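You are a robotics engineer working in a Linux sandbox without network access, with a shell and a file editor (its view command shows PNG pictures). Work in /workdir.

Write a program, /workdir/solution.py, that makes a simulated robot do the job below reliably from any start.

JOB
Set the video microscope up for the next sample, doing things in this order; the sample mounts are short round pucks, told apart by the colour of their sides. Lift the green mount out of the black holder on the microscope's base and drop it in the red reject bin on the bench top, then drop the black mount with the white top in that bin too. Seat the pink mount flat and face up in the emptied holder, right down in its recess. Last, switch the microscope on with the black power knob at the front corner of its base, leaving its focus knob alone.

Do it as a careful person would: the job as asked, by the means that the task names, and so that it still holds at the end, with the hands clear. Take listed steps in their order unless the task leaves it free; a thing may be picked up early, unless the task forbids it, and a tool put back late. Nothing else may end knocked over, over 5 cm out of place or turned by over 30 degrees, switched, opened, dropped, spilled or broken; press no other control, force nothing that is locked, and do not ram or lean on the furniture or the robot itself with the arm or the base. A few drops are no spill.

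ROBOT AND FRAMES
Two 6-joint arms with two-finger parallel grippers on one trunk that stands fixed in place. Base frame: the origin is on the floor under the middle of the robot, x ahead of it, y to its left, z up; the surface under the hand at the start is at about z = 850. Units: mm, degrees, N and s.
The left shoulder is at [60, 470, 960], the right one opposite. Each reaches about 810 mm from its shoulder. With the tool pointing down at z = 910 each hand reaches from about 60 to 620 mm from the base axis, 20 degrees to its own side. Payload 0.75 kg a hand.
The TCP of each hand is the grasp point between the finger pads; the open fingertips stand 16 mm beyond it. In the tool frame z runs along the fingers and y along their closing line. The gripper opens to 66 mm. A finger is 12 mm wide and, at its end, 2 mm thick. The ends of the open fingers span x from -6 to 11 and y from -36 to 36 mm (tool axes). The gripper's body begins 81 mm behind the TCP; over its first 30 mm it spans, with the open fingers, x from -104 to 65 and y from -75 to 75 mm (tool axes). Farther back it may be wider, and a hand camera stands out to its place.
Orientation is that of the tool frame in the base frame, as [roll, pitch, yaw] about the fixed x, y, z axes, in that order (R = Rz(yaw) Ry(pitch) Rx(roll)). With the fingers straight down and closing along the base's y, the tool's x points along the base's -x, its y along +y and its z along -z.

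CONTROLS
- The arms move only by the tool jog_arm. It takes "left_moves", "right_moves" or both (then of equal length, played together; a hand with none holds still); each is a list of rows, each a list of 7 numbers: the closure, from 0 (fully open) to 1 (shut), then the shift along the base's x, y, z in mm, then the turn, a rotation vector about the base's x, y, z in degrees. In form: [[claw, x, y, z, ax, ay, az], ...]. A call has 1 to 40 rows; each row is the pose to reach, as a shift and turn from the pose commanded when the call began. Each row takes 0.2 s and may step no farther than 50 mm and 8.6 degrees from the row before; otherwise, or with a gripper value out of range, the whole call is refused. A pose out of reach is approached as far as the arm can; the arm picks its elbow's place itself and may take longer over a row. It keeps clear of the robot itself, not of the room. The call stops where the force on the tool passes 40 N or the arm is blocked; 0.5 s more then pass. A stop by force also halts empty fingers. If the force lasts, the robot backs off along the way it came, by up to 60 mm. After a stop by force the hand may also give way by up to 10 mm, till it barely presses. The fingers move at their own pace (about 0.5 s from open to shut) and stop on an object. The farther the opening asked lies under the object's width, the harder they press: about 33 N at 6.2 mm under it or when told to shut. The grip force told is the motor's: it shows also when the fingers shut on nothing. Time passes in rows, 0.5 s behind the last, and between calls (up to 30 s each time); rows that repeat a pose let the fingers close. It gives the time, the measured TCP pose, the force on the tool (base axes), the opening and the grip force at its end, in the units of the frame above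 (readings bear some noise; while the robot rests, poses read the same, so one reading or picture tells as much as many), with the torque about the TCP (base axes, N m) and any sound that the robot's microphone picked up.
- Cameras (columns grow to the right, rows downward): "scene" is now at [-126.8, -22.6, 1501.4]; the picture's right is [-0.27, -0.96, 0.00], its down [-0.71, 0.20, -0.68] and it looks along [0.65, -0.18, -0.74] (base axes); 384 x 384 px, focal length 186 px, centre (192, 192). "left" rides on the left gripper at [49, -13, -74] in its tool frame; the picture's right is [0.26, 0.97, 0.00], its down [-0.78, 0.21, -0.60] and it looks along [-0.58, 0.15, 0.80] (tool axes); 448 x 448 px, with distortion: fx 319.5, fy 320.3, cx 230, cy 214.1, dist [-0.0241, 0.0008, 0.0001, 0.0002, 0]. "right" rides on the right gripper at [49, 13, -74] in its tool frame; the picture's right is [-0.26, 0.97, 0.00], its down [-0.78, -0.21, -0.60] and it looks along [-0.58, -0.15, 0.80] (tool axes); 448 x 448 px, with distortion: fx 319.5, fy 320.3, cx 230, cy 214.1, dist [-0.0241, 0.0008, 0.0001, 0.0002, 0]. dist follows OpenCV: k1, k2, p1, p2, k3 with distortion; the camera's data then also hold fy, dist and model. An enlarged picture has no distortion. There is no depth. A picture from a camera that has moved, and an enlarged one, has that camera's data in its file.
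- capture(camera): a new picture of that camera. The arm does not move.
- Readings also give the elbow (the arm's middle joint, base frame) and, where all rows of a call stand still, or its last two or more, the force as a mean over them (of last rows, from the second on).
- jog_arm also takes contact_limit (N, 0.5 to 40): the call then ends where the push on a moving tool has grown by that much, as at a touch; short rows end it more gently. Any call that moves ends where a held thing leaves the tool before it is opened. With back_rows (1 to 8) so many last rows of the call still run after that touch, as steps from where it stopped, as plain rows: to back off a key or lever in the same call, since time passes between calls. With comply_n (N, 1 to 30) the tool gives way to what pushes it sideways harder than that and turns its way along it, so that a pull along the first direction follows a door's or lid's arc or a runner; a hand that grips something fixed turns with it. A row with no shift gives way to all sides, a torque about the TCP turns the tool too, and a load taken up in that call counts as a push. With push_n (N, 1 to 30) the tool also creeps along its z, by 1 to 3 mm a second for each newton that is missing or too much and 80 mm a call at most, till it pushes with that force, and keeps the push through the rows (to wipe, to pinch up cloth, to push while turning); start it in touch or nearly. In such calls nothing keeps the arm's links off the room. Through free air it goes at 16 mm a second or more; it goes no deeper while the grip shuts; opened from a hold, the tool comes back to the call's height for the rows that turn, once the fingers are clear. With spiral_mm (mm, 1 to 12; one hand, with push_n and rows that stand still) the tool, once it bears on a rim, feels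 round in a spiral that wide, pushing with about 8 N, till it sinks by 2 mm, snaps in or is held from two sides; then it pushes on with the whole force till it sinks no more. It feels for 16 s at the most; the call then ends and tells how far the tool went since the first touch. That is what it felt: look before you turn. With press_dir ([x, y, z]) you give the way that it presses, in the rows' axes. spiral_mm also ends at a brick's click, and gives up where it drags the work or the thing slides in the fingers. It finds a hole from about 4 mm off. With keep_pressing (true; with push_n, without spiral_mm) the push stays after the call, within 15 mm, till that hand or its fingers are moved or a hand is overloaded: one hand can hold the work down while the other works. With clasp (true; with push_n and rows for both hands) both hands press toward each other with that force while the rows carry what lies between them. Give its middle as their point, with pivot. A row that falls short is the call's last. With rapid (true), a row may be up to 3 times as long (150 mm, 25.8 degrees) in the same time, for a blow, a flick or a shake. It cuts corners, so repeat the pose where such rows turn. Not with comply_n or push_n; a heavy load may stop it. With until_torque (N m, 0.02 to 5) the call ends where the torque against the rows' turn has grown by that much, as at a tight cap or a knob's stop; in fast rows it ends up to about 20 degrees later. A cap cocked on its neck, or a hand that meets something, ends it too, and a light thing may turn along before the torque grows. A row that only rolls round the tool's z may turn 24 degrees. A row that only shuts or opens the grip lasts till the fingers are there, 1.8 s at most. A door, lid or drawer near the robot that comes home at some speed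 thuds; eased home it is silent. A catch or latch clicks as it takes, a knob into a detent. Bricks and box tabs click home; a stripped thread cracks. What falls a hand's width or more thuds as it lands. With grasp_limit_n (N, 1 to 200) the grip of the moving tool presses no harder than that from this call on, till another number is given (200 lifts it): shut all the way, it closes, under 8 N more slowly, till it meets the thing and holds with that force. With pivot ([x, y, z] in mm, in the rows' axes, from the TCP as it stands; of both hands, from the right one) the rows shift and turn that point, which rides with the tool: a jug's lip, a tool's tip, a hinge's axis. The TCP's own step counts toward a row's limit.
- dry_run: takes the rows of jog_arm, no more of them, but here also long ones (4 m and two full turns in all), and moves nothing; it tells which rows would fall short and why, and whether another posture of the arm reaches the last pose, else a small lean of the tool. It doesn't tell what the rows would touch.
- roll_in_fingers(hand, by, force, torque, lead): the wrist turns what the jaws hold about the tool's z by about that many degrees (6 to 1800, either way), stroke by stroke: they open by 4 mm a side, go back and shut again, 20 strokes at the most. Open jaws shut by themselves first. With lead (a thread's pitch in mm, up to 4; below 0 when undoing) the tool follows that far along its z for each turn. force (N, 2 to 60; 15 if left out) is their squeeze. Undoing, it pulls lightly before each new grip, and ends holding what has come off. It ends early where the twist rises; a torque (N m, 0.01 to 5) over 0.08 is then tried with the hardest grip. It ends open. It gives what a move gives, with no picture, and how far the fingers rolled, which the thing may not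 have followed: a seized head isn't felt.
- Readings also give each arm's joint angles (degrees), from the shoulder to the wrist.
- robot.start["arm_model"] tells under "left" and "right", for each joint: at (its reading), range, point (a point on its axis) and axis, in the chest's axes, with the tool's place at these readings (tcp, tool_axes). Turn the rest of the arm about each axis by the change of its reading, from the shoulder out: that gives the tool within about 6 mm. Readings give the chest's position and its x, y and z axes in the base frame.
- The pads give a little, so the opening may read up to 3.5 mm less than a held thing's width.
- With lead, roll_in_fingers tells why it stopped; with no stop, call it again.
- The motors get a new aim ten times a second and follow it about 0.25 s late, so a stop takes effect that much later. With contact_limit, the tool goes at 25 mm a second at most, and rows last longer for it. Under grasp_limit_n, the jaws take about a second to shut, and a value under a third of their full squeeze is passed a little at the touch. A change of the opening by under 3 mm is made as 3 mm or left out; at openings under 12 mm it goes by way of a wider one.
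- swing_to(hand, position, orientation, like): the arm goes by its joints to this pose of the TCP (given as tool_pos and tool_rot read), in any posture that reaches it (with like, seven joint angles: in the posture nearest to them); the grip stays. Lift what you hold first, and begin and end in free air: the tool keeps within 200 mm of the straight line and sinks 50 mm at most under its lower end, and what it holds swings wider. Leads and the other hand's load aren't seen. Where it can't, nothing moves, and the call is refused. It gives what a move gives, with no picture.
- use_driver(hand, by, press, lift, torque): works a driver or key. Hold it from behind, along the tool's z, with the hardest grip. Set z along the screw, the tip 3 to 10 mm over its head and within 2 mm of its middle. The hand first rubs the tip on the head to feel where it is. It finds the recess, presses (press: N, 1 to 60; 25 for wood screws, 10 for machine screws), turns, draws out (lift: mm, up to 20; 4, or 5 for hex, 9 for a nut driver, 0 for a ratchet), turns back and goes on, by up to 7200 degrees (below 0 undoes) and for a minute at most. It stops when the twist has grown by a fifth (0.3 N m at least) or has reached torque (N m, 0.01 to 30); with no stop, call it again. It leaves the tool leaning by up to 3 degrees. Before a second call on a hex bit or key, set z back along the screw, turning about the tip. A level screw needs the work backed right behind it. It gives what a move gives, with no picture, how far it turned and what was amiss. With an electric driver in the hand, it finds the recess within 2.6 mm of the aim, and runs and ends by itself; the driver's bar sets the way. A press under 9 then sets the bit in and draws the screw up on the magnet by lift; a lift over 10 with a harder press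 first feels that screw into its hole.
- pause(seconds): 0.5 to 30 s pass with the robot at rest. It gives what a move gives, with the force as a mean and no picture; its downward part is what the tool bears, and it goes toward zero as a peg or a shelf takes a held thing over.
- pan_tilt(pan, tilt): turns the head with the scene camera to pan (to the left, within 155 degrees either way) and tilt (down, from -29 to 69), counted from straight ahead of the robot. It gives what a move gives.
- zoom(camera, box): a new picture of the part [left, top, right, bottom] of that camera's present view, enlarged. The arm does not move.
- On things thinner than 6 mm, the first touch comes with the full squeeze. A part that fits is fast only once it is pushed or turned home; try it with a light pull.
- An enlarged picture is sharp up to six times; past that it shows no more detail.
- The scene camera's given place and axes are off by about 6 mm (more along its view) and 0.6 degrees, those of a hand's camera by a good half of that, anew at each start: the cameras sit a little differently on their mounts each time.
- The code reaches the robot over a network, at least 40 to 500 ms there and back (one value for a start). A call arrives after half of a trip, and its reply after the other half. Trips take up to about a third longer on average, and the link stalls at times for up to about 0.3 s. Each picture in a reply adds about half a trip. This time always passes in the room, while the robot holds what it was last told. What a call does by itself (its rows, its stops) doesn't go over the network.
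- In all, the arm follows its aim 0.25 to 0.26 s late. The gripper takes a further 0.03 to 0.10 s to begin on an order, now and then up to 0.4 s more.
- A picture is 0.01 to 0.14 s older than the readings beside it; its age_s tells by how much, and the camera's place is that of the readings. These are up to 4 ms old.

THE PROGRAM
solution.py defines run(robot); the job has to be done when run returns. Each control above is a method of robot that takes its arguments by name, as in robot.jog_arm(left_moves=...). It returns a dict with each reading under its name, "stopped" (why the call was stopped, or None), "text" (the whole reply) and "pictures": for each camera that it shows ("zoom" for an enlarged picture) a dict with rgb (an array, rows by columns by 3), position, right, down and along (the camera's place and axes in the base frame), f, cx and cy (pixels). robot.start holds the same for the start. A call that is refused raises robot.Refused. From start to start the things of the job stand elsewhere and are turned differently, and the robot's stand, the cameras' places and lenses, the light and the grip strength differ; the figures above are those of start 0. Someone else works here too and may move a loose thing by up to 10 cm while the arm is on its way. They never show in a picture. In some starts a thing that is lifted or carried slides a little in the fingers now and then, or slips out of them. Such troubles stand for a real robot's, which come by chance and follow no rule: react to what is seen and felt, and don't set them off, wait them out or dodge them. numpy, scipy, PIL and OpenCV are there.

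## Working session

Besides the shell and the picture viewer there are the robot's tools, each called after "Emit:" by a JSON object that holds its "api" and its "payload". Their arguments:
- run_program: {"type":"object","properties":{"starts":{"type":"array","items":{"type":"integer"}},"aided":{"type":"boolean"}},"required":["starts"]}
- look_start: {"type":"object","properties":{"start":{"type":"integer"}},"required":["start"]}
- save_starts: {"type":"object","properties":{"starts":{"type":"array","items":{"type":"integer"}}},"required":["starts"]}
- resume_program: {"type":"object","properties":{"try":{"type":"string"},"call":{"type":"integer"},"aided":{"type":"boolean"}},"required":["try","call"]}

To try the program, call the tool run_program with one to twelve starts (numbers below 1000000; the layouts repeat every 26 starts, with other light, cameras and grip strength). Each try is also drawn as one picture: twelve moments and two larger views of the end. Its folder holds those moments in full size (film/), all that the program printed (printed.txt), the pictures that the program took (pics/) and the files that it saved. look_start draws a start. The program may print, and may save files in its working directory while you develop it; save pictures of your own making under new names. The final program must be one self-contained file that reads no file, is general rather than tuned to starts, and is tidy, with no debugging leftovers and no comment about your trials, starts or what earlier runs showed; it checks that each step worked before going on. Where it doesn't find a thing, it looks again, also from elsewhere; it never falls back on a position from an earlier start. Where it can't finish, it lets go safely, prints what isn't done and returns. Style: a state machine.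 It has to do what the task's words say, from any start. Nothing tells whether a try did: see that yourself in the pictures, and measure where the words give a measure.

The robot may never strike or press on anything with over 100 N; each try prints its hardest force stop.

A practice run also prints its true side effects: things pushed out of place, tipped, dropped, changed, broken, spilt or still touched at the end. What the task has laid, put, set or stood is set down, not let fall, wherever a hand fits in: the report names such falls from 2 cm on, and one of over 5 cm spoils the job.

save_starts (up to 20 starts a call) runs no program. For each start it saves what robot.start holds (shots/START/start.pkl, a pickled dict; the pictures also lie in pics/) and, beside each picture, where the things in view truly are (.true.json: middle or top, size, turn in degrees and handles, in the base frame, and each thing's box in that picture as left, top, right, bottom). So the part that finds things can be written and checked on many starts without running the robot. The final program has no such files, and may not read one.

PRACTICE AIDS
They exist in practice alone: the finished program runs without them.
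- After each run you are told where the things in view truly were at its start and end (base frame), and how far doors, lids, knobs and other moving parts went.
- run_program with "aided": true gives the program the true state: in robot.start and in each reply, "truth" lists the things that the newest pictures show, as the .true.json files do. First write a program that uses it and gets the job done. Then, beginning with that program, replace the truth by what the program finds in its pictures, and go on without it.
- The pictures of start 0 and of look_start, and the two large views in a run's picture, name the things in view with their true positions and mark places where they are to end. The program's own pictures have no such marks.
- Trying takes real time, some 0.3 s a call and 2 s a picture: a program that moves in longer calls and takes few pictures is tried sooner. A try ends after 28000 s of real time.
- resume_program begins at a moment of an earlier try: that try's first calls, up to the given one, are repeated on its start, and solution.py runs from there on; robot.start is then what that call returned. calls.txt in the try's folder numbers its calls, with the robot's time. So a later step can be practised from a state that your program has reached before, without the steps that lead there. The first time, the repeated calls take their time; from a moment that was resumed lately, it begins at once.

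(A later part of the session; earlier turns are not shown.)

```bash
cd /workdir/dev; cat src/70_job.py
```

```text
# ------------------------------------------------------------------------------------------
# The job
# ------------------------------------------------------------------------------------------

STEPS = (("green", "bin", "the green mount is not in the reject bin"),
         ("black", "bin", "the black mount is not in the reject bin"),
         ("pink", "holder", "the pink mount is not seated in the holder"),
         (None, "knob", "the microscope is not switched on"))
MOST_TROUBLES, MOST_PLANS = 8, 16       # for one step
DIRECT_COST = 17.0                      # above this, setting a mount down on the way is weighed too


class State(Enum):
    SURVEY = auto()
    CALIBRATE = auto()
    LOOK = auto()
    PLAN = auto()
    PICK = auto()
    CARRY = auto()
    DROP = auto()
    CHECK_BIN = auto()
    SET_DOWN = auto()
    SEAT = auto()
    SWITCH_ON = auto()
    RECOVER = auto()
    FINISH = auto()
    GIVE_UP = auto()
    END = auto()


class Job:
    def __init__(self, robot):
        self.robot = robot
        self.arms = [Arm(robot, side) for side in ("left", "right")]
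        self.bench = Bench(robot, self.arms)
        self.planner = Planner(self.bench, self.arms)
        self.step = self.troubles = self.plans = 0
        self.route = None
        self.dropped = False        # whether the present step's mount has been let go in the bin

    @property
    def colour(self):
        return STEPS[self.step][0]

    @property
    def goal(self):
        return STEPS[self.step][1]

    def run(self):
        state = State.SURVEY
        while state is not State.END:
            try:
                state = getattr(self, state.name.lower())()
            except (Trouble, self.robot.Refused) as trouble:
                print(f"{state.name}: {trouble}")
                self.troubles += 1
                state = State.RECOVER if self.troubles < MOST_TROUBLES else State.GIVE_UP

    def step_done(self):
        self.step += 1
        self.troubles = self.plans = 0
        self.dropped = False
        return State.LOOK if self.step < len(STEPS) else State.FINISH

    # Moves that several states share

    def travel(self, arm, goal, but=None):
        legs = self.planner.way(arm, goal, but)
        if legs is None:
            raise Trouble(f"no clear way for the {arm.side} arm")
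        for leg in legs:
            arm.run(leg, 22.0 if arm.held else 36.0)

    def park(self, but=None):
        for arm in self.arms:
            place = pose((290, -560 * arm.sign, 1180), tool_axes(-20 * arm.sign, 0))
            if arm is not but and norm(arm.at[:3, 3] - place[:3, 3]) > 50:
                self.travel(arm, place)

    def view_from(self, option):
        self.park(but=option.arm)
        self.travel(option.arm, option.at)
        return self.bench.look(option.arm)

    def view_of(self, point, arms, tilt, distance):
        """The picture of the point from the hand that is best placed for it; None if none is."""
        option = cheapest(self.planner.viewpoint(arm, point, tilt, distance) for arm in arms)
        return option and self.view_from(option)

    def free_spots(self):
        """Bare places on the bench before the microscope, the most handy first."""
        bench = self.bench
        view = bench.scene_view(bench.spot(-220, -60), 300)
        spots = [bench.spot(x, y) for y in (-100, -40, -160, 20, -220, 80, -280) for x in (-250, -200)]
        return [spot for spot in spots if bench.is_bare(view, spot, 42) and not bench.in_bin(spot, 55)
                and all(norm((other.place - spot)[:2]) > 70 for other in bench.mounts.values())]

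    def lower(self, arm, replan, tolerance):
        """Brings the held mount down to rest, looking on the way, and lets go of it; False if there is no
        room. replan gives the put for the mount as it now lies in the fingers, at the given azimuths."""
        put = replan(None)
        if put is None:
            return False
        self.travel(arm, backed(lifted(put.at, LIFT), HOVER))
        way_in, feelers = [(35, LIFT), (0, LIFT - 2)], [0.0, -2.5, 2.5]
        lowered, slack = False, 0.0
        while feelers:
            self.bench.look(arm)
            put = replan([put.azimuth]) or replan(put.azimuth + np.array([-10, -5, 5, 10]))
            if put is None:
                return False
            goal = shifted(put.at, feelers[0] * rot_z(put.azimuth)[:, 0])
            miss = goal[:3, 3] - arm.at[:3, 3]
            if way_in:
                distance, height = way_in.pop(0)
                arm.go(backed(lifted(goal, height), distance), 8.0, 2.0)
            elif lowered and miss[2] > -3:
                break
            elif lowered:       # it has come to rest on the holder's rim
                arm.go(lifted(arm.at, 6), 4.0, tries=1)
                lowered, slack, feelers = False, 0.0, feelers[1:]
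            elif norm(miss[:2]) < tolerance + slack:
                arm.go(lifted(goal, -1.5), 3.0, tries=1)
                lowered = True
            else:
                arm.go(lifted(goal, 10), 4.0, tolerance, tries=1)
                slack += 0.3 * tolerance
        else:
            raise Trouble(f"the {arm.held.colour} mount does not go down")
        self.let_go(arm, put.opening)
        return True

    def let_go(self, arm, opening):
        if arm.held:
            self.bench.mounts[arm.held.colour] = arm.held.posed(arm.at @ arm.held.at)
        arm.held = None
        arm.set_opening(opening)

    # States

    def survey(self):
        self.park()
        if not self.bench.find_microscope():
            raise Trouble("the microscope with the green mount is not to be seen")
        self.bench.scan(("black", "pink", "blue"))
        return State.CALIBRATE

    def calibrate(self):
        """Each hand looks at the microscope from a few poses, to learn how its readings are off."""
        for arm in self.arms:
            if not arm.calibrated:
                arm.set_opening(FULL_OPENING)
                views = [self.view_of(self.bench.spot(*point), [arm], tilt, distance) for point, tilt, distance
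                         in (((-110, -30, 35), 8, 230), ((-30, -30, 50), 30, 200), ((20, -10, 100), 54, 220))]
                arm.calibrated = sum(view.anchored for view in views if view) >= 2
                if not arm.calibrated:
                    raise Trouble(f"the {arm.side} hand's camera does not make out the microscope")
        return State.LOOK

    def look(self):
        """Finds where the things of the present step are now, from ever more places if need be."""
        bench, colour = self.bench, self.colour
        self.park()
        if colour is None:
            pink = bench.notice_mount(bench.scene_view(bench.spot(0, 0, HOLDER_TOP), 150), "pink")
            if pink is None or bench.in_holder(pink.place):     # the lens may hide the holder
                return State.SWITCH_ON
            self.step -= 1
            raise Trouble("the pink mount is no longer in the holder")
        if bench.bin:
            bench.notice_bin(bench.scene_view(bench.bin.place + 40 * UP, 230))
        last = bench.mounts.get(colour)
        if not (last and bench.notice_mount(bench.scene_view(last.place, 150), colour)):
            bench.scan([colour])
        for x, y in SEARCH_SPOTS:
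            if colour in bench.mounts and bench.bin:
                break
            if view := self.view_of(bench.spot(x, y), self.arms, 0, 250):
                bench.notice_bin(view)
                bench.notice_mount(view, colour)
        if not bench.bin:
            raise Trouble("the red bin is not to be seen")
        return State.PLAN if colour in bench.mounts else State.CHECK_BIN if self.goal == "bin" else State.RECOVER

    def plan(self):
        mount = self.bench.mounts[self.colour]
        if self.goal == "bin" and self.bench.in_bin(mount.place):
            return State.CHECK_BIN
        self.plans += 1
        if self.plans > MOST_PLANS:
            return State.GIVE_UP
        self.route = cheapest(self.planner.direct(arm, mount, self.goal) for arm in self.arms)
        if self.route is None or self.route.cost > DIRECT_COST:
            relay = self.planner.relay(mount, self.goal, self.free_spots())
            self.route = cheapest([self.route, relay])
        if self.route is None:
            raise Trouble(f"no arm finds room to take the {self.colour} mount")
        return State.PICK

    def pick(self):
        arm, grip, colour = self.route.arm, self.route, self.colour
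        self.park(but=arm)
        arm.set_opening(grip.opening)
        self.travel(arm, backed(grip.at, HOVER))
        distance = HOVER
        for _ in range(8):
            mount = self.bench.look_for(arm, colour, around=distance == HOVER)
            if mount is None:
                self.bench.mounts.pop(colour)
                raise Trouble(f"the {colour} mount is no longer there")
            turned = (bearing(mount.axis) - grip.azimuth + 90) % 180 - 90
            azimuths = grip.azimuth + np.array([turned] if mount.lying else [0, -6, 6])
            fresh = (self.planner.grip(arm, mount, (grip.tilt,), azimuths[:1], (grip.opening,))
                     or self.planner.grip(arm, mount, (grip.tilt,), azimuths, (grip.opening,)))
            if fresh is None or norm(step_between(fresh.at, grip.at)) > 25:
                arm.go(backed(arm.at, HOVER - distance), 20.0, tries=1)
                return State.PLAN
            grip = fresh
            miss = apply(inverse(backed(grip.at, distance)), arm.at[:3, 3])
            if distance == 0 and norm(miss) < 3:
                break
            if norm(miss[:2]) < 3 + distance / 10:
                distance = 30.0 if distance == HOVER else 0.0
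            arm.go(backed(grip.at, distance), 12.0, 2.0)
        else:
            raise Trouble(f"the hand does not come to rest round the {colour} mount")
        arm.set_opening(0)
        if abs(arm.opening - HOLDING) > 4.5:
            raise Trouble(f"the fingers did not close on the {colour} mount")
        arm.held = mount.posed(inverse(arm.at) @ mount.at)
        arm.held.at[1, 3] = 0.0
        del self.bench.mounts[colour]
        raised = lifted(arm.at, LIFT)
        arm.go(raised, 6.0)
        arm.go(backed(raised, HOVER if grip.tilt > 40 else 20), 14.0, tries=1)
        return State.CARRY

    def carry(self):
        """Makes sure of the mount in the fingers, and sends it on."""
        arm = self.route.arm
        if self.bench.look(arm).held_score < 0.4:
            print(f"the hand camera does not show the {self.colour} mount well; the fingers feel it")
        return {"bin": State.DROP, "holder": State.SEAT, "bench": State.SET_DOWN}[self.route.goal]

    def drop(self):
        arm, bench = self.route.arm, self.bench
        for _ in range(4):
            drop, planned_for = self.planner.drop(arm, arm.held), bench.bin.at
            if drop is None:
                return State.SET_DOWN
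            above = lifted(drop.at, OVER_BIN - drop.height)
            self.travel(arm, above)
            view = bench.look(arm)
            seen = bench.notice_bin(bench.scene_view(bench.bin.place, 260))
            if not seen and view.likeness(bench.bin, [bench.scope])[0] < 0.75:
                self.park()
                bench.scan([])
            elif norm(step_between(planned_for, bench.bin.at)) < 8:
                break
        else:
            raise Trouble("the bin is not found at one place")
        arm.go(drop.at, 14.0)
        arm.held, self.dropped = None, True
        arm.set_opening(50)
        arm.go(above, 20.0, tries=1)
        return State.CHECK_BIN

    def check_bin(self):
        """Looks for the mount in the bin, each time from where most of what is unseen shows."""
        bench, colour = self.bench, self.colour
        unseen = bench.bin_floor(12)
        for _ in range(3):
            option = cheapest(self.planner.bin_viewpoint(arm, unseen) for arm in self.arms)
            if option is None:
                break
            view = self.view_from(option)
            bench.notice_bin(view)
            if bench.notice_in_bin(view):
                bench.mounts.pop(colour, None)
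                return self.step_done()
            unseen = unseen[~view.visible(unseen, [bench.bin], 3.0)]
            if len(unseen) < 12:
                break
        if self.dropped:
            self.park()
            bench.scan([colour])
            if colour not in bench.mounts or bench.in_bin(bench.mounts[colour].place):
                print(f"The {colour} mount was let go in the bin and lies nowhere else, though it is not seen there.")
                bench.mounts.pop(colour, None)
                return self.step_done()
            self.dropped = False
        raise Trouble(f"the {colour} mount is not to be seen in the bin")

    def set_down(self):
        arm = self.route.arm
        held = arm.held.posed(arm.at @ arm.held.at)
        places = [(self.route.face_up, self.route.spot)] if self.route.goal == "bench" else []
        for face_up, spot in places + list(product((bool(held.axis[2] > 0), None), self.free_spots())):
            if self.lower(arm, lambda azimuths: self.planner.put(arm, arm.held, spot, face_up, azimuths), 3.0):
                arm.go(backed(arm.at, HOVER), 14.0, tries=1)
                if self.bench.look_for(arm, self.colour) is None:
                    raise Trouble(f"the {self.colour} mount is not where it was set down")
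                return State.PLAN
        raise Trouble(f"no place to set the {self.colour} mount down")

    def seat(self):
        arm, bench = self.route.arm, self.bench
        if not self.lower(arm, lambda azimuths: self.planner.seat(arm, arm.held, azimuths), 1.0):
            arm.go(backed(arm.at, 50), 14.0, tries=1)
            return State.SET_DOWN
        arm.go(backed(arm.at, 35), 8.0, tries=1)
        seated = bench.is_seated(bench.look(arm), self.colour)
        arm.go(backed(arm.at, HOVER - 35), 14.0, tries=1)
        if not (seated or bench.is_seated(bench.look(arm), self.colour)):
            raise Trouble(f"the {self.colour} mount does not sit flat in the recess")
        return self.step_done()

    def switch_on(self):
        bench = self.bench
        turning = cheapest(self.planner.knob_turn(arm) for arm in self.arms)
        if turning is None:
            raise Trouble("no arm finds room to turn the power knob")
        arm = turning.arm
        arm.set_opening(KNOB_OPENING)
        self.travel(arm, lifted(turning.at, 50))
        for height in (20, 20, 20, 0):
            bench.look(arm)
            if height == 0 or norm((turning.at - arm.at)[:2, 3]) > 1.5 or arm.at[2, 3] > turning.at[2, 3] + 26:
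                arm.go(lifted(turning.at, height), 6.0, tries=1)
        if norm((turning.at - arm.at)[:3, 3]) > 4:
            arm.go(turning.at, 4.0, tries=1)
        path = [arm.joints_for(at) for at in turning.poses]
        if not is_smooth([arm.joints, *path]):
            raise Trouble(f"the {arm.side} wrist cannot make the turn")
        arm.set_opening(0)
        if not 3 < arm.opening < 14:
            raise Trouble("the fingers did not close on the power knob's bar")
        arm.follow(path, 14.0)
        arm.set_opening(KNOB_OPENING)
        arm.go(lifted(arm.at, 50), 10.0, 10.0)
        angle = bench.notice_knob(bench.look(arm))
        if angle is None:
            self.park()
            angle = bench.notice_knob(bench.scene_view(bench.knob.place, 60))
        if angle is None or abs(angle - KNOB_ON) > 14:
            raise Trouble("the power knob does not point at its on mark")
        return self.step_done()

    def recover(self):
        for arm in self.arms:
            arm.rest()
            if arm.held and arm.opening > MOUNT_HEIGHT - 6:
                arm.go(lifted(backed(arm.at, 20), 5), 10.0, tries=1)
                return State.CARRY if self.troubles % 3 else State.SET_DOWN
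            self.withdraw(arm)
        if self.bench.scope is None:
            return State.SURVEY
        return State.LOOK if all(arm.calibrated for arm in self.arms) else State.CALIBRATE

    def withdraw(self, arm):
        """Opens the fingers and draws them back from whatever they are near."""
        arm.held = None
        arm.set_opening(max(arm.opening, 48))
        if self.planner.gap(arm, arm.joints, arm.opening) < TRAVEL_GAP:
            arm.go(backed(arm.at, 60), 12.0, tries=1)

    def finish(self):
        self.park()
        print("The job is done.")
        return State.END

    def give_up(self):
        for action in (self.set_down, *(lambda arm=arm: self.withdraw(arm) for arm in self.arms), self.park):
            try:
                if action != self.set_down or any(arm.held for arm in self.arms):
                    action()
            except (Trouble, self.robot.Refused) as trouble:
                print(f"GIVE_UP: {trouble}")
        print("Not done: " + "; ".join(step[2] for step in STEPS[self.step:]) + ".")
        return State.END


def run(robot):
    Job(robot).run()
```

```bash
cd /workdir/dev; cat src/60_plan.py src/40_arm.py
```

```text
# ------------------------------------------------------------------------------------------
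# Planning: tool poses that the arms reach well, and ways to them that touch nothing
# ------------------------------------------------------------------------------------------

GRIP_POINT = np.array([2.5, 0.0, 6.0])      # where a mount's axis lies between the pads (tool frame)
WIDE, HOLDING = 58.0, 37.0                  # openings of the fingers
HOVER, LIFT = 90.0, 14.0                    # how far from a grip the hand waits, and first lifts
SLANT = 60                                  # the tool's tilt with which the hand fits under the lens
MOST_STRETCH = 582.0
LEAST_GAP, TRAVEL_GAP = 5.0, 24.0
OVER_BIN = BIN_HEIGHT + 55                  # how high the middle of a mount is carried over the bin
KNOB_OPENING, KNOB_OVERTURN = 30.0, 6.0
EASY_SOLIDS = ("base", "holder")            # like the bench top, these may be passed more closely


def tool_axes(azimuth, tilt):
    """The tool leaning by tilt from straight down, its fingers pointing toward azimuth."""
    return rot_z(azimuth) @ rot_y(180 - tilt)


def backed(at, distance):
    return shifted(at, -distance * at[:3, 2])


def lifted(at, height):
    return shifted(at, height * UP)


def grip_pose(mount, azimuth, tilt):
    if mount.lying:
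        point = mount.place + 4 * mount.axis
    else:
        point = mount.place + (2.5 + 4 * abs(tilt) / SLANT) * UP
    axes = tool_axes(azimuth, tilt)
    return pose(point - axes @ GRIP_POINT, axes)


def put_pose(held, foot, azimuth, face):
    """The tool pose that brings the held mount down to foot, its face turned to face."""
    axis = held.axis
    closing = np.array([0.0, 1.0, 0.0]) - axis[1] * axis
    closing /= norm(closing)
    across = rot_z(azimuth)[:, 1]
    axes = np.column_stack([face, across, np.cross(face, across)]) @ np.array([axis, closing, np.cross(axis, closing)])
    return pose(foot + held.posed(pose(axes=axes) @ held.at).depth * UP - axes @ held.place, axes)


class Option:
    """One way to do something with an arm: what it costs, the tool's pose, and how that was made."""

    def __init__(self, arm, at, cost=0.0, **details):
        self.arm, self.at, self.cost = arm, at, cost
        self.__dict__.update(details)


def cheapest(options):
    return min(filter(None, options), key=lambda option: option.cost, default=None)


class Planner:
    def __init__(self, bench, arms):
        self.bench, self.arms = bench, arms
        self.hand_shapes = {}

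    # Room and reach

    def gap(self, arm, joints, opening, held=None, but=None):
        """How near the arm comes to anything, up to 40 mm."""
        key = arm.side, round(opening / 4)
        if key not in self.hand_shapes:
            self.hand_shapes[key] = hand_points(4 * key[1], arm.camera)
        at = arm.true_pose(joints)
        elbow, wrist, _ = arm.links(joints + arm.error[:6])
        forearm = np.linspace(elbow, wrist, 9)[:, None] + 32 * np.vstack([np.eye(3), -np.eye(3)])
        points = [apply(at, self.hand_shapes[key]), forearm.reshape(-1, 3)]
        if held:
            points.append(apply(at, held.corners[::3]))
        points = np.vstack(points)
        least = min(40.0, points[:, 2].min() - BENCH_Z + 4)
        for body in filter(None, self.bench.bodies(but) + [self.bench.neighbours]):
            local = body.local(points)
            low, high = local.min(axis=0), local.max(axis=0)
            for solid in body.solids:
                if max((solid.low - high).max(), (low - solid.high).max()) < least:
                    near = local[np.all((local > solid.low - 40) & (local < solid.high + 40), axis=1)]
                    if len(near):
                        least = min(least, solid.distance(near).min() + 4 * (solid.name in EASY_SOLIDS))
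        return least

    def strain(self, arm, at):
        """How awkward a pose is for the arm; None if it is too much so."""
        joints = arm.joints_for(at)
        stretch = np.inf if joints is None else arm.stretch(arm.forward(joints))
        if stretch > MOST_STRETCH or joints[4] < 20:
            return None
        return (max(stretch - 520, 0) ** 2 / 900 + max(260 - stretch, 0) / 20 + max(42 - joints[4], 0) ** 2 / 80
                + max(joints[4] - 105, 0) / 5 + (joints[3] / 70) ** 2 + (joints[5] / 90) ** 2)

    def best(self, options, checks, but=None, least=LEAST_GAP):
        """The option with the least cost, counting strain and nearness at all its checks, each a
        (pose, opening, held mount or None); None if there is no fit one."""
        ranked = []
        for option in options:
            strain = self.strain(option.arm, option.at)
            if strain is not None:
                ranked.append((option.cost + strain, option))
        chosen, chosen_cost = None, np.inf
        for bound, option in sorted(ranked, key=lambda pair: pair[0]):
            if bound >= chosen_cost:
                break
            worst_strain, gap = 0.0, np.inf
            for at, opening, held in checks(option):
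                strain = self.strain(option.arm, at)
                if strain is not None:
                    gap = min(gap, self.gap(option.arm, option.arm.joints_for(at), opening, held, but))
                if strain is None or gap < least:
                    break
                worst_strain = max(worst_strain, strain)
            else:
                cost = option.cost + worst_strain + max(16 - gap, 0) ** 2 / 16
                if cost < chosen_cost:
                    chosen, chosen_cost, option.gap = option, cost, gap
        if chosen:
            chosen.cost = chosen_cost
        return chosen

    @staticmethod
    def approach(option):
        """The checks for taking or leaving a mount."""
        raised = lifted(option.at, LIFT)
        return ([(backed(option.at, distance), option.opening, None) for distance in (0, 25, 55, HOVER)]
                + [(backed(raised, distance), HOLDING, None) for distance in (0, 45, HOVER)])

    # Choices

    def viewpoint(self, arm, point, tilt, distance):
        """A pose well clear of everything from which the hand camera sees the point."""
        options = []
        for aside, short in product(range(-36, 37, 12), range(0, 400, 40)):
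            azimuth = bearing(point - arm.shoulder) + aside
            axes = tool_axes(azimuth, tilt)
            place = point - short * rot_z(azimuth)[:, 0] - axes @ (-0.3 * distance, 0, distance)
            options.append(Option(arm, pose(place, axes), short / 40 + (aside / 40) ** 2))
        return self.best(options, lambda option: [(option.at, arm.opening, arm.held)], least=38)

    def bin_viewpoint(self, arm, points):
        """A pose from which the hand camera sees most of those points in the bin."""
        bin_, options = self.bench.bin, []
        radial = bearing(bin_.place - arm.shoulder)
        forward, across, _ = rot_z(radial).T
        for aside, lean, short, height in product(range(-90, 91, 45), (-30, -15, 0, 15), (0, 60, 120), (270, 330)):
            axes = turn(-lean * across) @ tool_axes(radial + aside, 0)
            at = pose(bin_.place - short * forward + height * UP - axes @ arm.camera[:3, 3], axes)
            if self.strain(arm, at) is not None:
                seen = arm.posed_view(arm.first_view, at).visible(points, [bin_], 3.0)
                options.append(Option(arm, at, 40 * np.mean(~seen)))
        return self.best(options, lambda option: [(option.at, arm.opening, None)], least=38)

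    def grip(self, arm, mount, tilts, azimuths=None, openings=(WIDE, 48)):
        radial = bearing(mount.place - arm.shoulder)
        if azimuths is None and mount.lying:
            azimuths = bearing(mount.axis) + np.array([0, 180])
        elif azimuths is None:
            azimuths = radial + np.r_[np.arange(-48, 49, 8), np.arange(60, 121, 15), -np.arange(60, 121, 15)]
        options = [Option(arm, grip_pose(mount, azimuth, tilt), abs(tilt - 15) / 40 + (WIDE - opening) / 5,
                          azimuth=azimuth, tilt=tilt, opening=opening)
                   for azimuth, tilt, opening in product(azimuths, tilts, openings)]
        return self.best(options, self.approach, self.bench.mounts.get(mount.colour))

    def put(self, arm, held, foot, face_up=True, azimuths=None):
        """How to set the held mount down: face up, face down, or (None) as it best can on its side."""
        if azimuths is None:
            azimuths = bearing(foot - arm.shoulder) + np.r_[np.arange(-48, 49, 6), -90, -70, 70, 90]
        options = []
        for azimuth, lean, opening in product(azimuths, (0, -4, 4, -8, 8), (WIDE, 48)):
            forward, across, _ = rot_z(azimuth).T
            options += [Option(arm, put_pose(held, foot, azimuth, turn(lean * across) @ face),
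                               (WIDE - opening) / 5 + abs(lean), azimuth=azimuth, opening=opening)
                        for face in {True: [UP], False: [-UP], None: [forward, -forward]}[face_up]]
        return self.best(options, self.approach, self.bench.mounts.get(held.colour))

    def drop(self, arm, held):
        """Where to let go in or over the bin."""
        options = []
        radial = bearing(self.bench.bin.place - arm.shoulder)
        axes = [(tool_axes(radial + azimuth, tilt), tilt) for azimuth, tilt in
                [*product(range(-90, 91, 30), (0,)), *product((-40, -20, 0, 20, 40), (20, 40, 55, 70))]]
        for x, y, height in product((-60, -35, -10, 15, 40), (-26, 0, 26), (62, 90, 115, 140)):
            place = apply(self.bench.bin.at, (x, y, height))
            cost = height / 30 + ((x + 10) / 50) ** 2 + (y / 24) ** 2
            cost += sum(max(48 - norm(other[:2] - (x, y)), 0) / 8 for other in self.bench.pile)
            options += [Option(arm, pose(place - turned @ held.place, turned), cost, height=height)
                        for turned, tilt in axes
                        if arm.stretch(pose(place - turned @ held.place, turned)) < MOST_STRETCH + 20]

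        def checks(option):
            heights = np.linspace(0, OVER_BIN - option.height, 3)
            return [(lifted(option.at, height), 50, held) for height in heights]

        return self.best(options, checks, self.bench.mounts.get(held.colour), least=11)

    def knob_turn(self, arm):
        """The tool's poses from gripping the power knob's bar to past its on mark."""
        knob, scope = self.bench.knob, self.bench.scope
        start, end = wrapped(knob.yaw - scope.yaw), KNOB_ON - KNOB_OVERTURN
        angles = np.linspace(start, end, 13)
        point, radial = knob.place + (BAR_TOP - 4.5) * UP, bearing(knob.place - arm.shoulder)
        options = []
        for lean, toward, along, flip in product((0, 10, 18, 26, 34), (-24, -12, 0, 12, 24), (1.0, 0.5, 0.0), (0, 180)):
            poses, sideways = [], 0.0
            for angle in angles:
                direction = radial + toward + along * (angle - (KNOB_OFF + KNOB_ON) / 2)
                leaning = turn(-lean * rot_z(direction)[:, 1])
                fingers = leaning @ -UP
                closing = rot_z(scope.yaw + angle + flip)[:, 1]
                closing = closing - UP * (closing @ fingers) / fingers[2]
                closing /= norm(closing)
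                axes = np.column_stack([np.cross(closing, fingers), closing, fingers])
                poses.append(pose(point - axes @ (3.0, 0, 10.0), axes))
                sideways = max(sideways, abs(closing[2]))
            path = [arm.joints_for(at) for at in poses]
            if is_smooth(path):
                options.append(Option(arm, poses[0], lean / 30 + 10 * sideways + (1 - along), poses=poses))

        def checks(option):
            return ([(at, KNOB_OPENING, None) for at in option.poses[::3]]
                    + [(lifted(option.poses[end], height), KNOB_OPENING, None) for end in (0, -1) for height in (25, 50)])

        return self.best(options, checks, knob)

    # Routes: which arm takes a mount how, and whether it has to be set down on the way

    def direct(self, arm, mount, goal):
        """The grip from which the arm can bring the mount to its goal, or None."""
        if goal == "holder":
            grip = self.grip(arm, mount, (SLANT,)) if mount.axis[2] > 0.9 else None
        else:
            grip = self.grip(arm, mount, self.tilts_for(mount))
        if not grip:
            return None
        held = mount.posed(inverse(grip.at) @ mount.at)
        onward = self.seat(arm, held) if goal == "holder" else self.drop(arm, held)
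        if not onward:
            return None
        grip.cost += onward.cost
        grip.goal = goal
        return grip

    def seat(self, arm, held, azimuths=None):
        return self.put(arm, held, self.bench.spot(0, 0, RECESS_FLOOR), azimuths=azimuths)

    def tilts_for(self, mount):
        if self.bench.in_holder(mount.place):
            return (SLANT - 5, SLANT, SLANT + 5)
        return (-15, 0, 15, 30, 45, SLANT) if mount.lying else (0, 15, 30, 45, SLANT)

    def relay(self, mount, goal, spots):
        """The best grip from which the mount can be set down at one of the spots, so that some arm
        can take it on from there. A mount for the holder is turned toward face up on the way."""
        if goal != "holder" or mount.axis[2] > 0.9:
            face_up, tilts = None if mount.lying else bool(mount.axis[2] > 0), self.tilts_for(mount)
        else:
            face_up, tilts = True if mount.lying else None, (-40, -30, 50, SLANT)
        rest = {True: np.eye(3), False: rot_y(180), None: rot_y(90)}[face_up]
        grips = [grip for arm in self.arms for tilt in tilts if (grip := self.grip(arm, mount, (tilt,)))]
        routes = []
        for spot in spots:
            ways = []
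            for grip in grips:
                put = self.put(grip.arm, mount.posed(inverse(grip.at) @ mount.at), spot, face_up)
                if put:
                    ways.append(Option(grip.arm, grip.at, grip.cost + put.cost, goal="bench", spot=spot, face_up=face_up,
                                       azimuth=grip.azimuth, tilt=grip.tilt, opening=grip.opening))
            way = cheapest(ways)
            if way and goal == "holder" and not face_up:
                routes.append(way)
            elif way:
                there = mount.posed(pose(spot, rest))
                there.at = lifted(there.at, there.depth)
                onward = cheapest(self.direct(arm, there, goal) for arm in self.arms)
                if onward:
                    way.cost += onward.cost
                    routes.append(way)
            if len(routes) >= 4:
                break
        return cheapest(routes)

    # Ways

    def way(self, arm, goal, but=None):
        """Legs of joint angles from where the arm is to the goal, as low as is safe; None if none."""
        start, end = arm.at, arm.joints_for(goal)
        if end is None:
            return None
        gap = lambda joints: self.gap(arm, joints, arm.opening, arm.held, but)
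        ends = [(start[:3, 3], gap(arm.joints)), (goal[:3, 3], gap(end))]

        def leg(a, b, straight):
            if straight:
                path = arm.line(a, b)
            else:
                first, last = arm.joints if a is start else arm.joints_for(a), arm.joints_for(b)
                if first is None or last is None:
                    return None
                path = list(np.linspace(first, last, int(np.abs(last - first).max() / 1.5) + 2)[1:])
            for joints in path or []:
                place = arm.true_pose(joints)[:3, 3]
                needed = min(TRAVEL_GAP, *(there - 1.5 + 0.2 * norm(place - point) for point, there in ends))
                if gap(joints) < needed or (straight and joints[4] < 18):
                    return None
            return path

        def legs(*poses):
            found = []
            for a, b in zip(poses, poses[1:]):
                if norm(step_between(a, b)) > 0.5:
                    found.append(leg(a, b, True) or leg(a, b, False))
                    if found[-1] is None:
                        return None
            return found

        def raised(at, z, drawn):
            inward = -drawn * rot_z(bearing(at[:3, 3] - arm.shoulder))[:, 0]
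            return shifted(at, inward + UP * max(z - at[2, 3], 0))

        if (found := legs(start, goal)) is not None:
            return found
        lowest = min(start[2, 3], goal[2, 3])
        for rise, drawn in product((25, 50, 80, 120, 170, 230), (0, 50, 110)):
            if found := legs(start, raised(start, lowest + rise, drawn), raised(goal, lowest + rise, drawn), goal):
                return found
        return None

# ------------------------------------------------------------------------------------------
# One arm: kinematics, what its pictures tell of its true pose, and moves against its friction
# ------------------------------------------------------------------------------------------

UPPER_ARM, FOREARM, HAND = np.array([59.55, 0.0, 300.0]), 300.0, 199.8
JOINT_LOW = np.array([-120, -60, 8, -160, 12, -168.0])
JOINT_HIGH = np.array([120, 68, 165, 160, 122, 168.0])
FULL_OPENING = 66.0

# A joint trails its command: by SAG at the middle of a dead band that is SLACK wide each way.
SAG = np.array([0.0, -1.15, -0.4, 0.0, 0.0, 0.0])
SLACK = np.array([0.18, 1.0, 0.45, 0.28, 0.28, 0.25])
FINE = np.array([0.03, 0.04, 0.06, 0.2, 0.12, 0.3])

# The readings' errors: joint offsets, a shift of the whole arm, and a rest that fades as it moves.
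OFFSET_SIGMAS, SHIFT_SIGMAS = (2.0, 0.7, 0.7, 3.5, 1.5, 2.0), (9.0, 9.0, 2.0)
REST_SIGMAS = (1.5, 1.5, 1.5, 0.4, 0.4, 0.4)


class Trouble(Exception):
    """A step did not work out; the job looks again and goes on from what it finds."""


def is_smooth(path):
    """Whether a path of joint angles has no gaps and no leaps."""
    return all(joints is not None for joints in path) and np.abs(np.diff(path, axis=0)).max(initial=0) < 30


class Arm:
    def __init__(self, robot, side):
        self.robot, self.side = robot, side
        self.sign = 1 if side == "right" else -1
        self.shoulder = np.array([60.0, -470.0 * self.sign, 960.0])
        self.error = np.zeros(15)
        self.doubt = spread(*OFFSET_SIGMAS, *SHIFT_SIGMAS, *REST_SIGMAS)
        self.slack = SLACK.copy()
        self.lead = np.zeros(6)     # where each joint's command lies in its dead band
        self.joints = None
        self.read(robot.start)
        self.joints_at_look = self.joints
        self.first_view = View(robot.start["pictures"][side])
        self.camera = inverse(self.forward(self.joints)) @ self.first_view.at
        self.camera_set = self.calibrated = False
        self.claw = 1 - min(self.opening / FULL_OPENING, 1.0)
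        self.held = None            # the Mount in the fingers, posed in the tool frame

    # Kinematics

    def links(self, joints):
        """The elbow, the wrist and the tool's axes."""
        s = self.sign
        axes = rot_z(s * joints[0]) @ rot_y(joints[1])
        elbow = self.shoulder + axes @ UPPER_ARM
        axes = axes @ rot_y(joints[2])
        wrist = elbow + FOREARM * axes[:, 2]
        return elbow, wrist, axes @ rot_z(s * joints[3]) @ rot_y(joints[4]) @ rot_z(s * joints[5])

    def forward(self, joints):
        _, wrist, axes = self.links(joints)
        return pose(wrist + HAND * axes[:, 2], axes)

    def stretch(self, at):
        return norm(at[:3, 3] - HAND * at[:3, 2] - self.shoulder)

    def solve(self, at):
        """The joint angles for a tool pose, elbow up and wrist bent forward; None if too far."""
        wrist = at[:3, 3] - HAND * at[:3, 2] - self.shoulder
        upper = norm(UPPER_ARM)
        cosine = (wrist @ wrist - upper ** 2 - FOREARM ** 2) / (2 * upper * FOREARM)
        if abs(cosine) >= 1:
            return None
        bend, crank = np.arccos(cosine), np.arctan2(UPPER_ARM[0], UPPER_ARM[2])
        shoulder = np.degrees(np.arctan2(norm(wrist[:2]), wrist[2]) - crank
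                              - np.arctan2(FOREARM * np.sin(bend), upper + FOREARM * cosine))
        elbow = np.degrees(bend + crank)
        rest = (rot_z(bearing(wrist)) @ rot_y(shoulder + elbow)).T @ at[:3, :3]
        return np.array([self.sign * bearing(wrist), shoulder, elbow, self.sign * bearing(rest[:, 2]),
                         angle_between(rest[:, 2], UP), self.sign * bearing((-rest[2, 0], rest[2, 1]))])

    def true_pose(self, joints, error=None):
        error = self.error if error is None else error
        return nudged(self.forward(joints + error[:6]), error[9:] + np.r_[error[6:9], 0, 0, 0])

    def joints_for(self, at):
        """The readings at which the tool truly has that pose; None where the arm should not go."""
        joints = self.solve(nudged(at, -self.error[9:] - np.r_[self.error[6:9], 0, 0, 0]))
        if joints is None:
            return None
        joints = joints - self.error[:6]
        return joints if np.all((joints > JOINT_LOW) & (joints < JOINT_HIGH)) else None

    @property
    def at(self):
        return self.true_pose(self.joints)

    def solids(self):
        """Rough shapes of the arm as it stands, in the base frame."""
        elbow, wrist, _ = self.links(self.joints + self.error[:6])
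        block = np.array(box(*[(-34, 34)] * 3), float)
        parts = [np.vstack([a + block, b + block]) for a, b in ((self.shoulder, elbow), (elbow, wrist))]
        parts += [apply(self.at, corners) for corners in hand_parts(self.opening, self.camera)]
        return [Solid(corners) for corners in parts]

    # Readings and pictures

    def read(self, reply):
        axes = Rotation.from_euler("xyz", reply[self.side + "_tool_rot"], degrees=True).as_matrix()
        told = np.delete(np.array(reply[self.side + "_joint angles"], float), 2)
        joints = self.solve(pose(reply[self.side + "_tool_pos"], axes))
        if joints is None or np.abs(joints - told).max() > 2:
            joints = told
        self.joints = joints
        self.opening = float(reply[self.side + "_gripper_width"])

    def rest(self, seconds=0.5):
        before = self.joints
        self.read(self.robot.pause(seconds=seconds))
        self.lead = np.clip(self.lead - (self.joints - before), -self.slack, self.slack)

    def take_view(self):
        """A picture of the hand camera, posed where the camera is believed to be."""
        self.rest()
        view = View(self.robot.capture(camera=self.side)["pictures"][self.side])
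        keep = np.exp(-np.sqrt((norm(self.joints - self.joints_at_look) + 0.3) / 60))
        fade = np.r_[np.ones(9), np.full(6, keep)]
        self.error = self.error * fade
        self.doubt = self.doubt * np.outer(fade, fade)
        self.doubt[9:, 9:] += (1 - keep ** 2) * spread(*REST_SIGMAS)
        self.joints_at_look = self.joints
        if not self.camera_set:
            self.set_camera(view)
        return self.posed_view(view, self.at)

    def posed_view(self, view, at):
        """The hand camera's view with the tool at that pose."""
        view = copy(view)
        view.at = at @ self.camera
        view.riders = [Body(finger_solids(self.opening), inverse(self.camera))]
        return view

    def set_camera(self, view):
        """Finds how the camera truly sits on the hand from the outlines of the open fingers."""
        view.at = self.camera
        fingers = Body(finger_solids(self.opening, "black"), np.eye(4))
        match = view.fit([fingers], [], {view: spread(3, 3, 4, 0.05, 0.05, 0.05)}, (30, 16, 8, 4, 2))
        if match.share > 0.5:
            self.camera, self.camera_set = view.at, True

    def camera_slopes(self):
        base = self.at @ self.camera
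        return np.column_stack([step_between(base, self.true_pose(self.joints, self.error + step) @ self.camera)
                                for step in 0.01 * np.eye(15)]) / 0.01

    def camera_doubt(self):
        slopes = self.camera_slopes()
        return slopes @ self.doubt @ slopes.T

    def learn(self, camera_at, remaining):
        """Takes in the camera's pose as fitted to a picture, with the covariance that remains."""
        slopes, before = self.camera_slopes(), self.camera_doubt()
        gain = self.doubt @ slopes.T @ np.linalg.inv(before)
        for _ in range(2):
            self.error = self.error + gain @ step_between(self.at @ self.camera, camera_at)
        self.doubt = self.doubt - gain @ (before - remaining) @ gain.T

    # Moves

    def line(self, start, goal, gap=10.0):
        """Joint angles along a straight move of the tool; None if it leaves the arm's range."""
        step = step_between(start, goal)
        count = int(max(norm(step[:3]) / gap, norm(step[3:]) / 4)) + 1
        path = [self.joints_for(nudged(start, step * (i + 1) / count)) for i in range(count)]
        return path if is_smooth(path) else None

    def timed(self, path, speed):
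        """The path cut into rows of at most speed mm, easing in and out."""
        path = np.array([self.joints, *path])
        poses = [self.forward(joints) for joints in path]
        steps = [step_between(a, b) for a, b in zip(poses, poses[1:])]
        lengths = [max(norm(s[:3]), 5 * norm(s[3:]), 4 * np.abs(d).max(), 1e-6)
                   for s, d in zip(steps, np.diff(path, axis=0))]
        marks = np.r_[0, np.cumsum(lengths)]
        rows, done = [], 0.0
        while done < marks[-1]:
            done = min(done + min(speed, 5 + done, 2.5 + 0.45 * (marks[-1] - done)), marks[-1])
            rows.append(np.array([np.interp(done, marks, column) for column in path.T]))
        return rows

    def follow(self, path, speed=30.0, **limits):
        """Runs along a path of joint angles, each joint's command leading it through its friction.
        Returns why the robot stopped short, or None."""
        rows = self.timed(path, speed)
        while rows:
            start, lead_before = self.joints, self.lead
            aim, lead, heading = start.copy(), self.lead.copy(), np.zeros(6)
            origin = last = self.forward(start + lead + SAG)
            moves = []
            while rows and len(moves) < 36:
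                going = np.abs(rows[0] - aim) > FINE
                heading[going] = np.sign(rows[0] - aim)[going]
                aim[going] = rows.pop(0)[going]
                lead[going] = (heading * self.slack)[going]
                step = step_between(last, self.forward(aim + lead + SAG))
                pieces = int(max(norm(step[:3]) / 46, norm(step[3:]) / 8)) + 1
                for i in range(pieces):
                    row = step_between(origin, nudged(last, step * (i + 1) / pieces))
                    moves.append([float(value) for value in (self.claw, *row)])
                last = nudged(last, step)
            reply = self.robot.jog_arm(**{self.side + "_moves": moves + moves[-1:]}, **limits)
            self.read(reply)
            if reply["stopped"]:
                self.lead = np.zeros(6)
                return reply["stopped"]
            self.note_friction(start, lead_before, aim + lead, heading)
        return None

    def note_friction(self, start, lead_before, command, heading):
        """Keeps track of the dead bands from how each joint answered its command."""
        trailing = command - self.joints
        moved = (self.joints - start) * heading > FINE
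        crossed = moved & (lead_before * heading < 0) & (np.abs(self.joints - start) < 6)
        stuck = ~moved & (trailing * heading > self.slack)
        extra = (trailing * heading - self.slack) / 2
        self.slack = np.clip(self.slack + np.where(crossed | stuck, 0.6 * extra, 0), 0.4 * SLACK, 1.8 * SLACK)
        self.lead = np.where(moved, heading * self.slack, np.clip(trailing, -self.slack, self.slack))

    def run(self, path, speed=30.0):
        if path is None:
            raise Trouble(f"the {self.side} arm cannot reach there")
        stopped = self.follow(path, speed)
        if self.held and self.opening < MOUNT_HEIGHT - 6:
            colour, self.held = self.held.colour, None
            raise Trouble(f"the {colour} mount slipped out of the fingers")
        if stopped:
            raise Trouble(f"the {self.side} arm was stopped: {stopped}")

    def go(self, goal, speed=12.0, tolerance=3.0, tries=3):
        """A straight move, made good until the tool is within tolerance of the goal."""
        for _ in range(tries):
            self.run(self.line(self.at, goal), speed)
            if norm(self.at[:3, 3] - goal[:3, 3]) < tolerance:
                return

    def set_opening(self, opening):
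        self.claw = 1 - min(float(opening) / FULL_OPENING, 1.0)
        before = self.joints
        self.read(self.robot.jog_arm(**{self.side + "_moves": [[self.claw, 0, 0, 0, 0, 0, 0]] * 4}))
        self.lead = np.clip(self.lead - (self.joints - before), -self.slack, self.slack)
```

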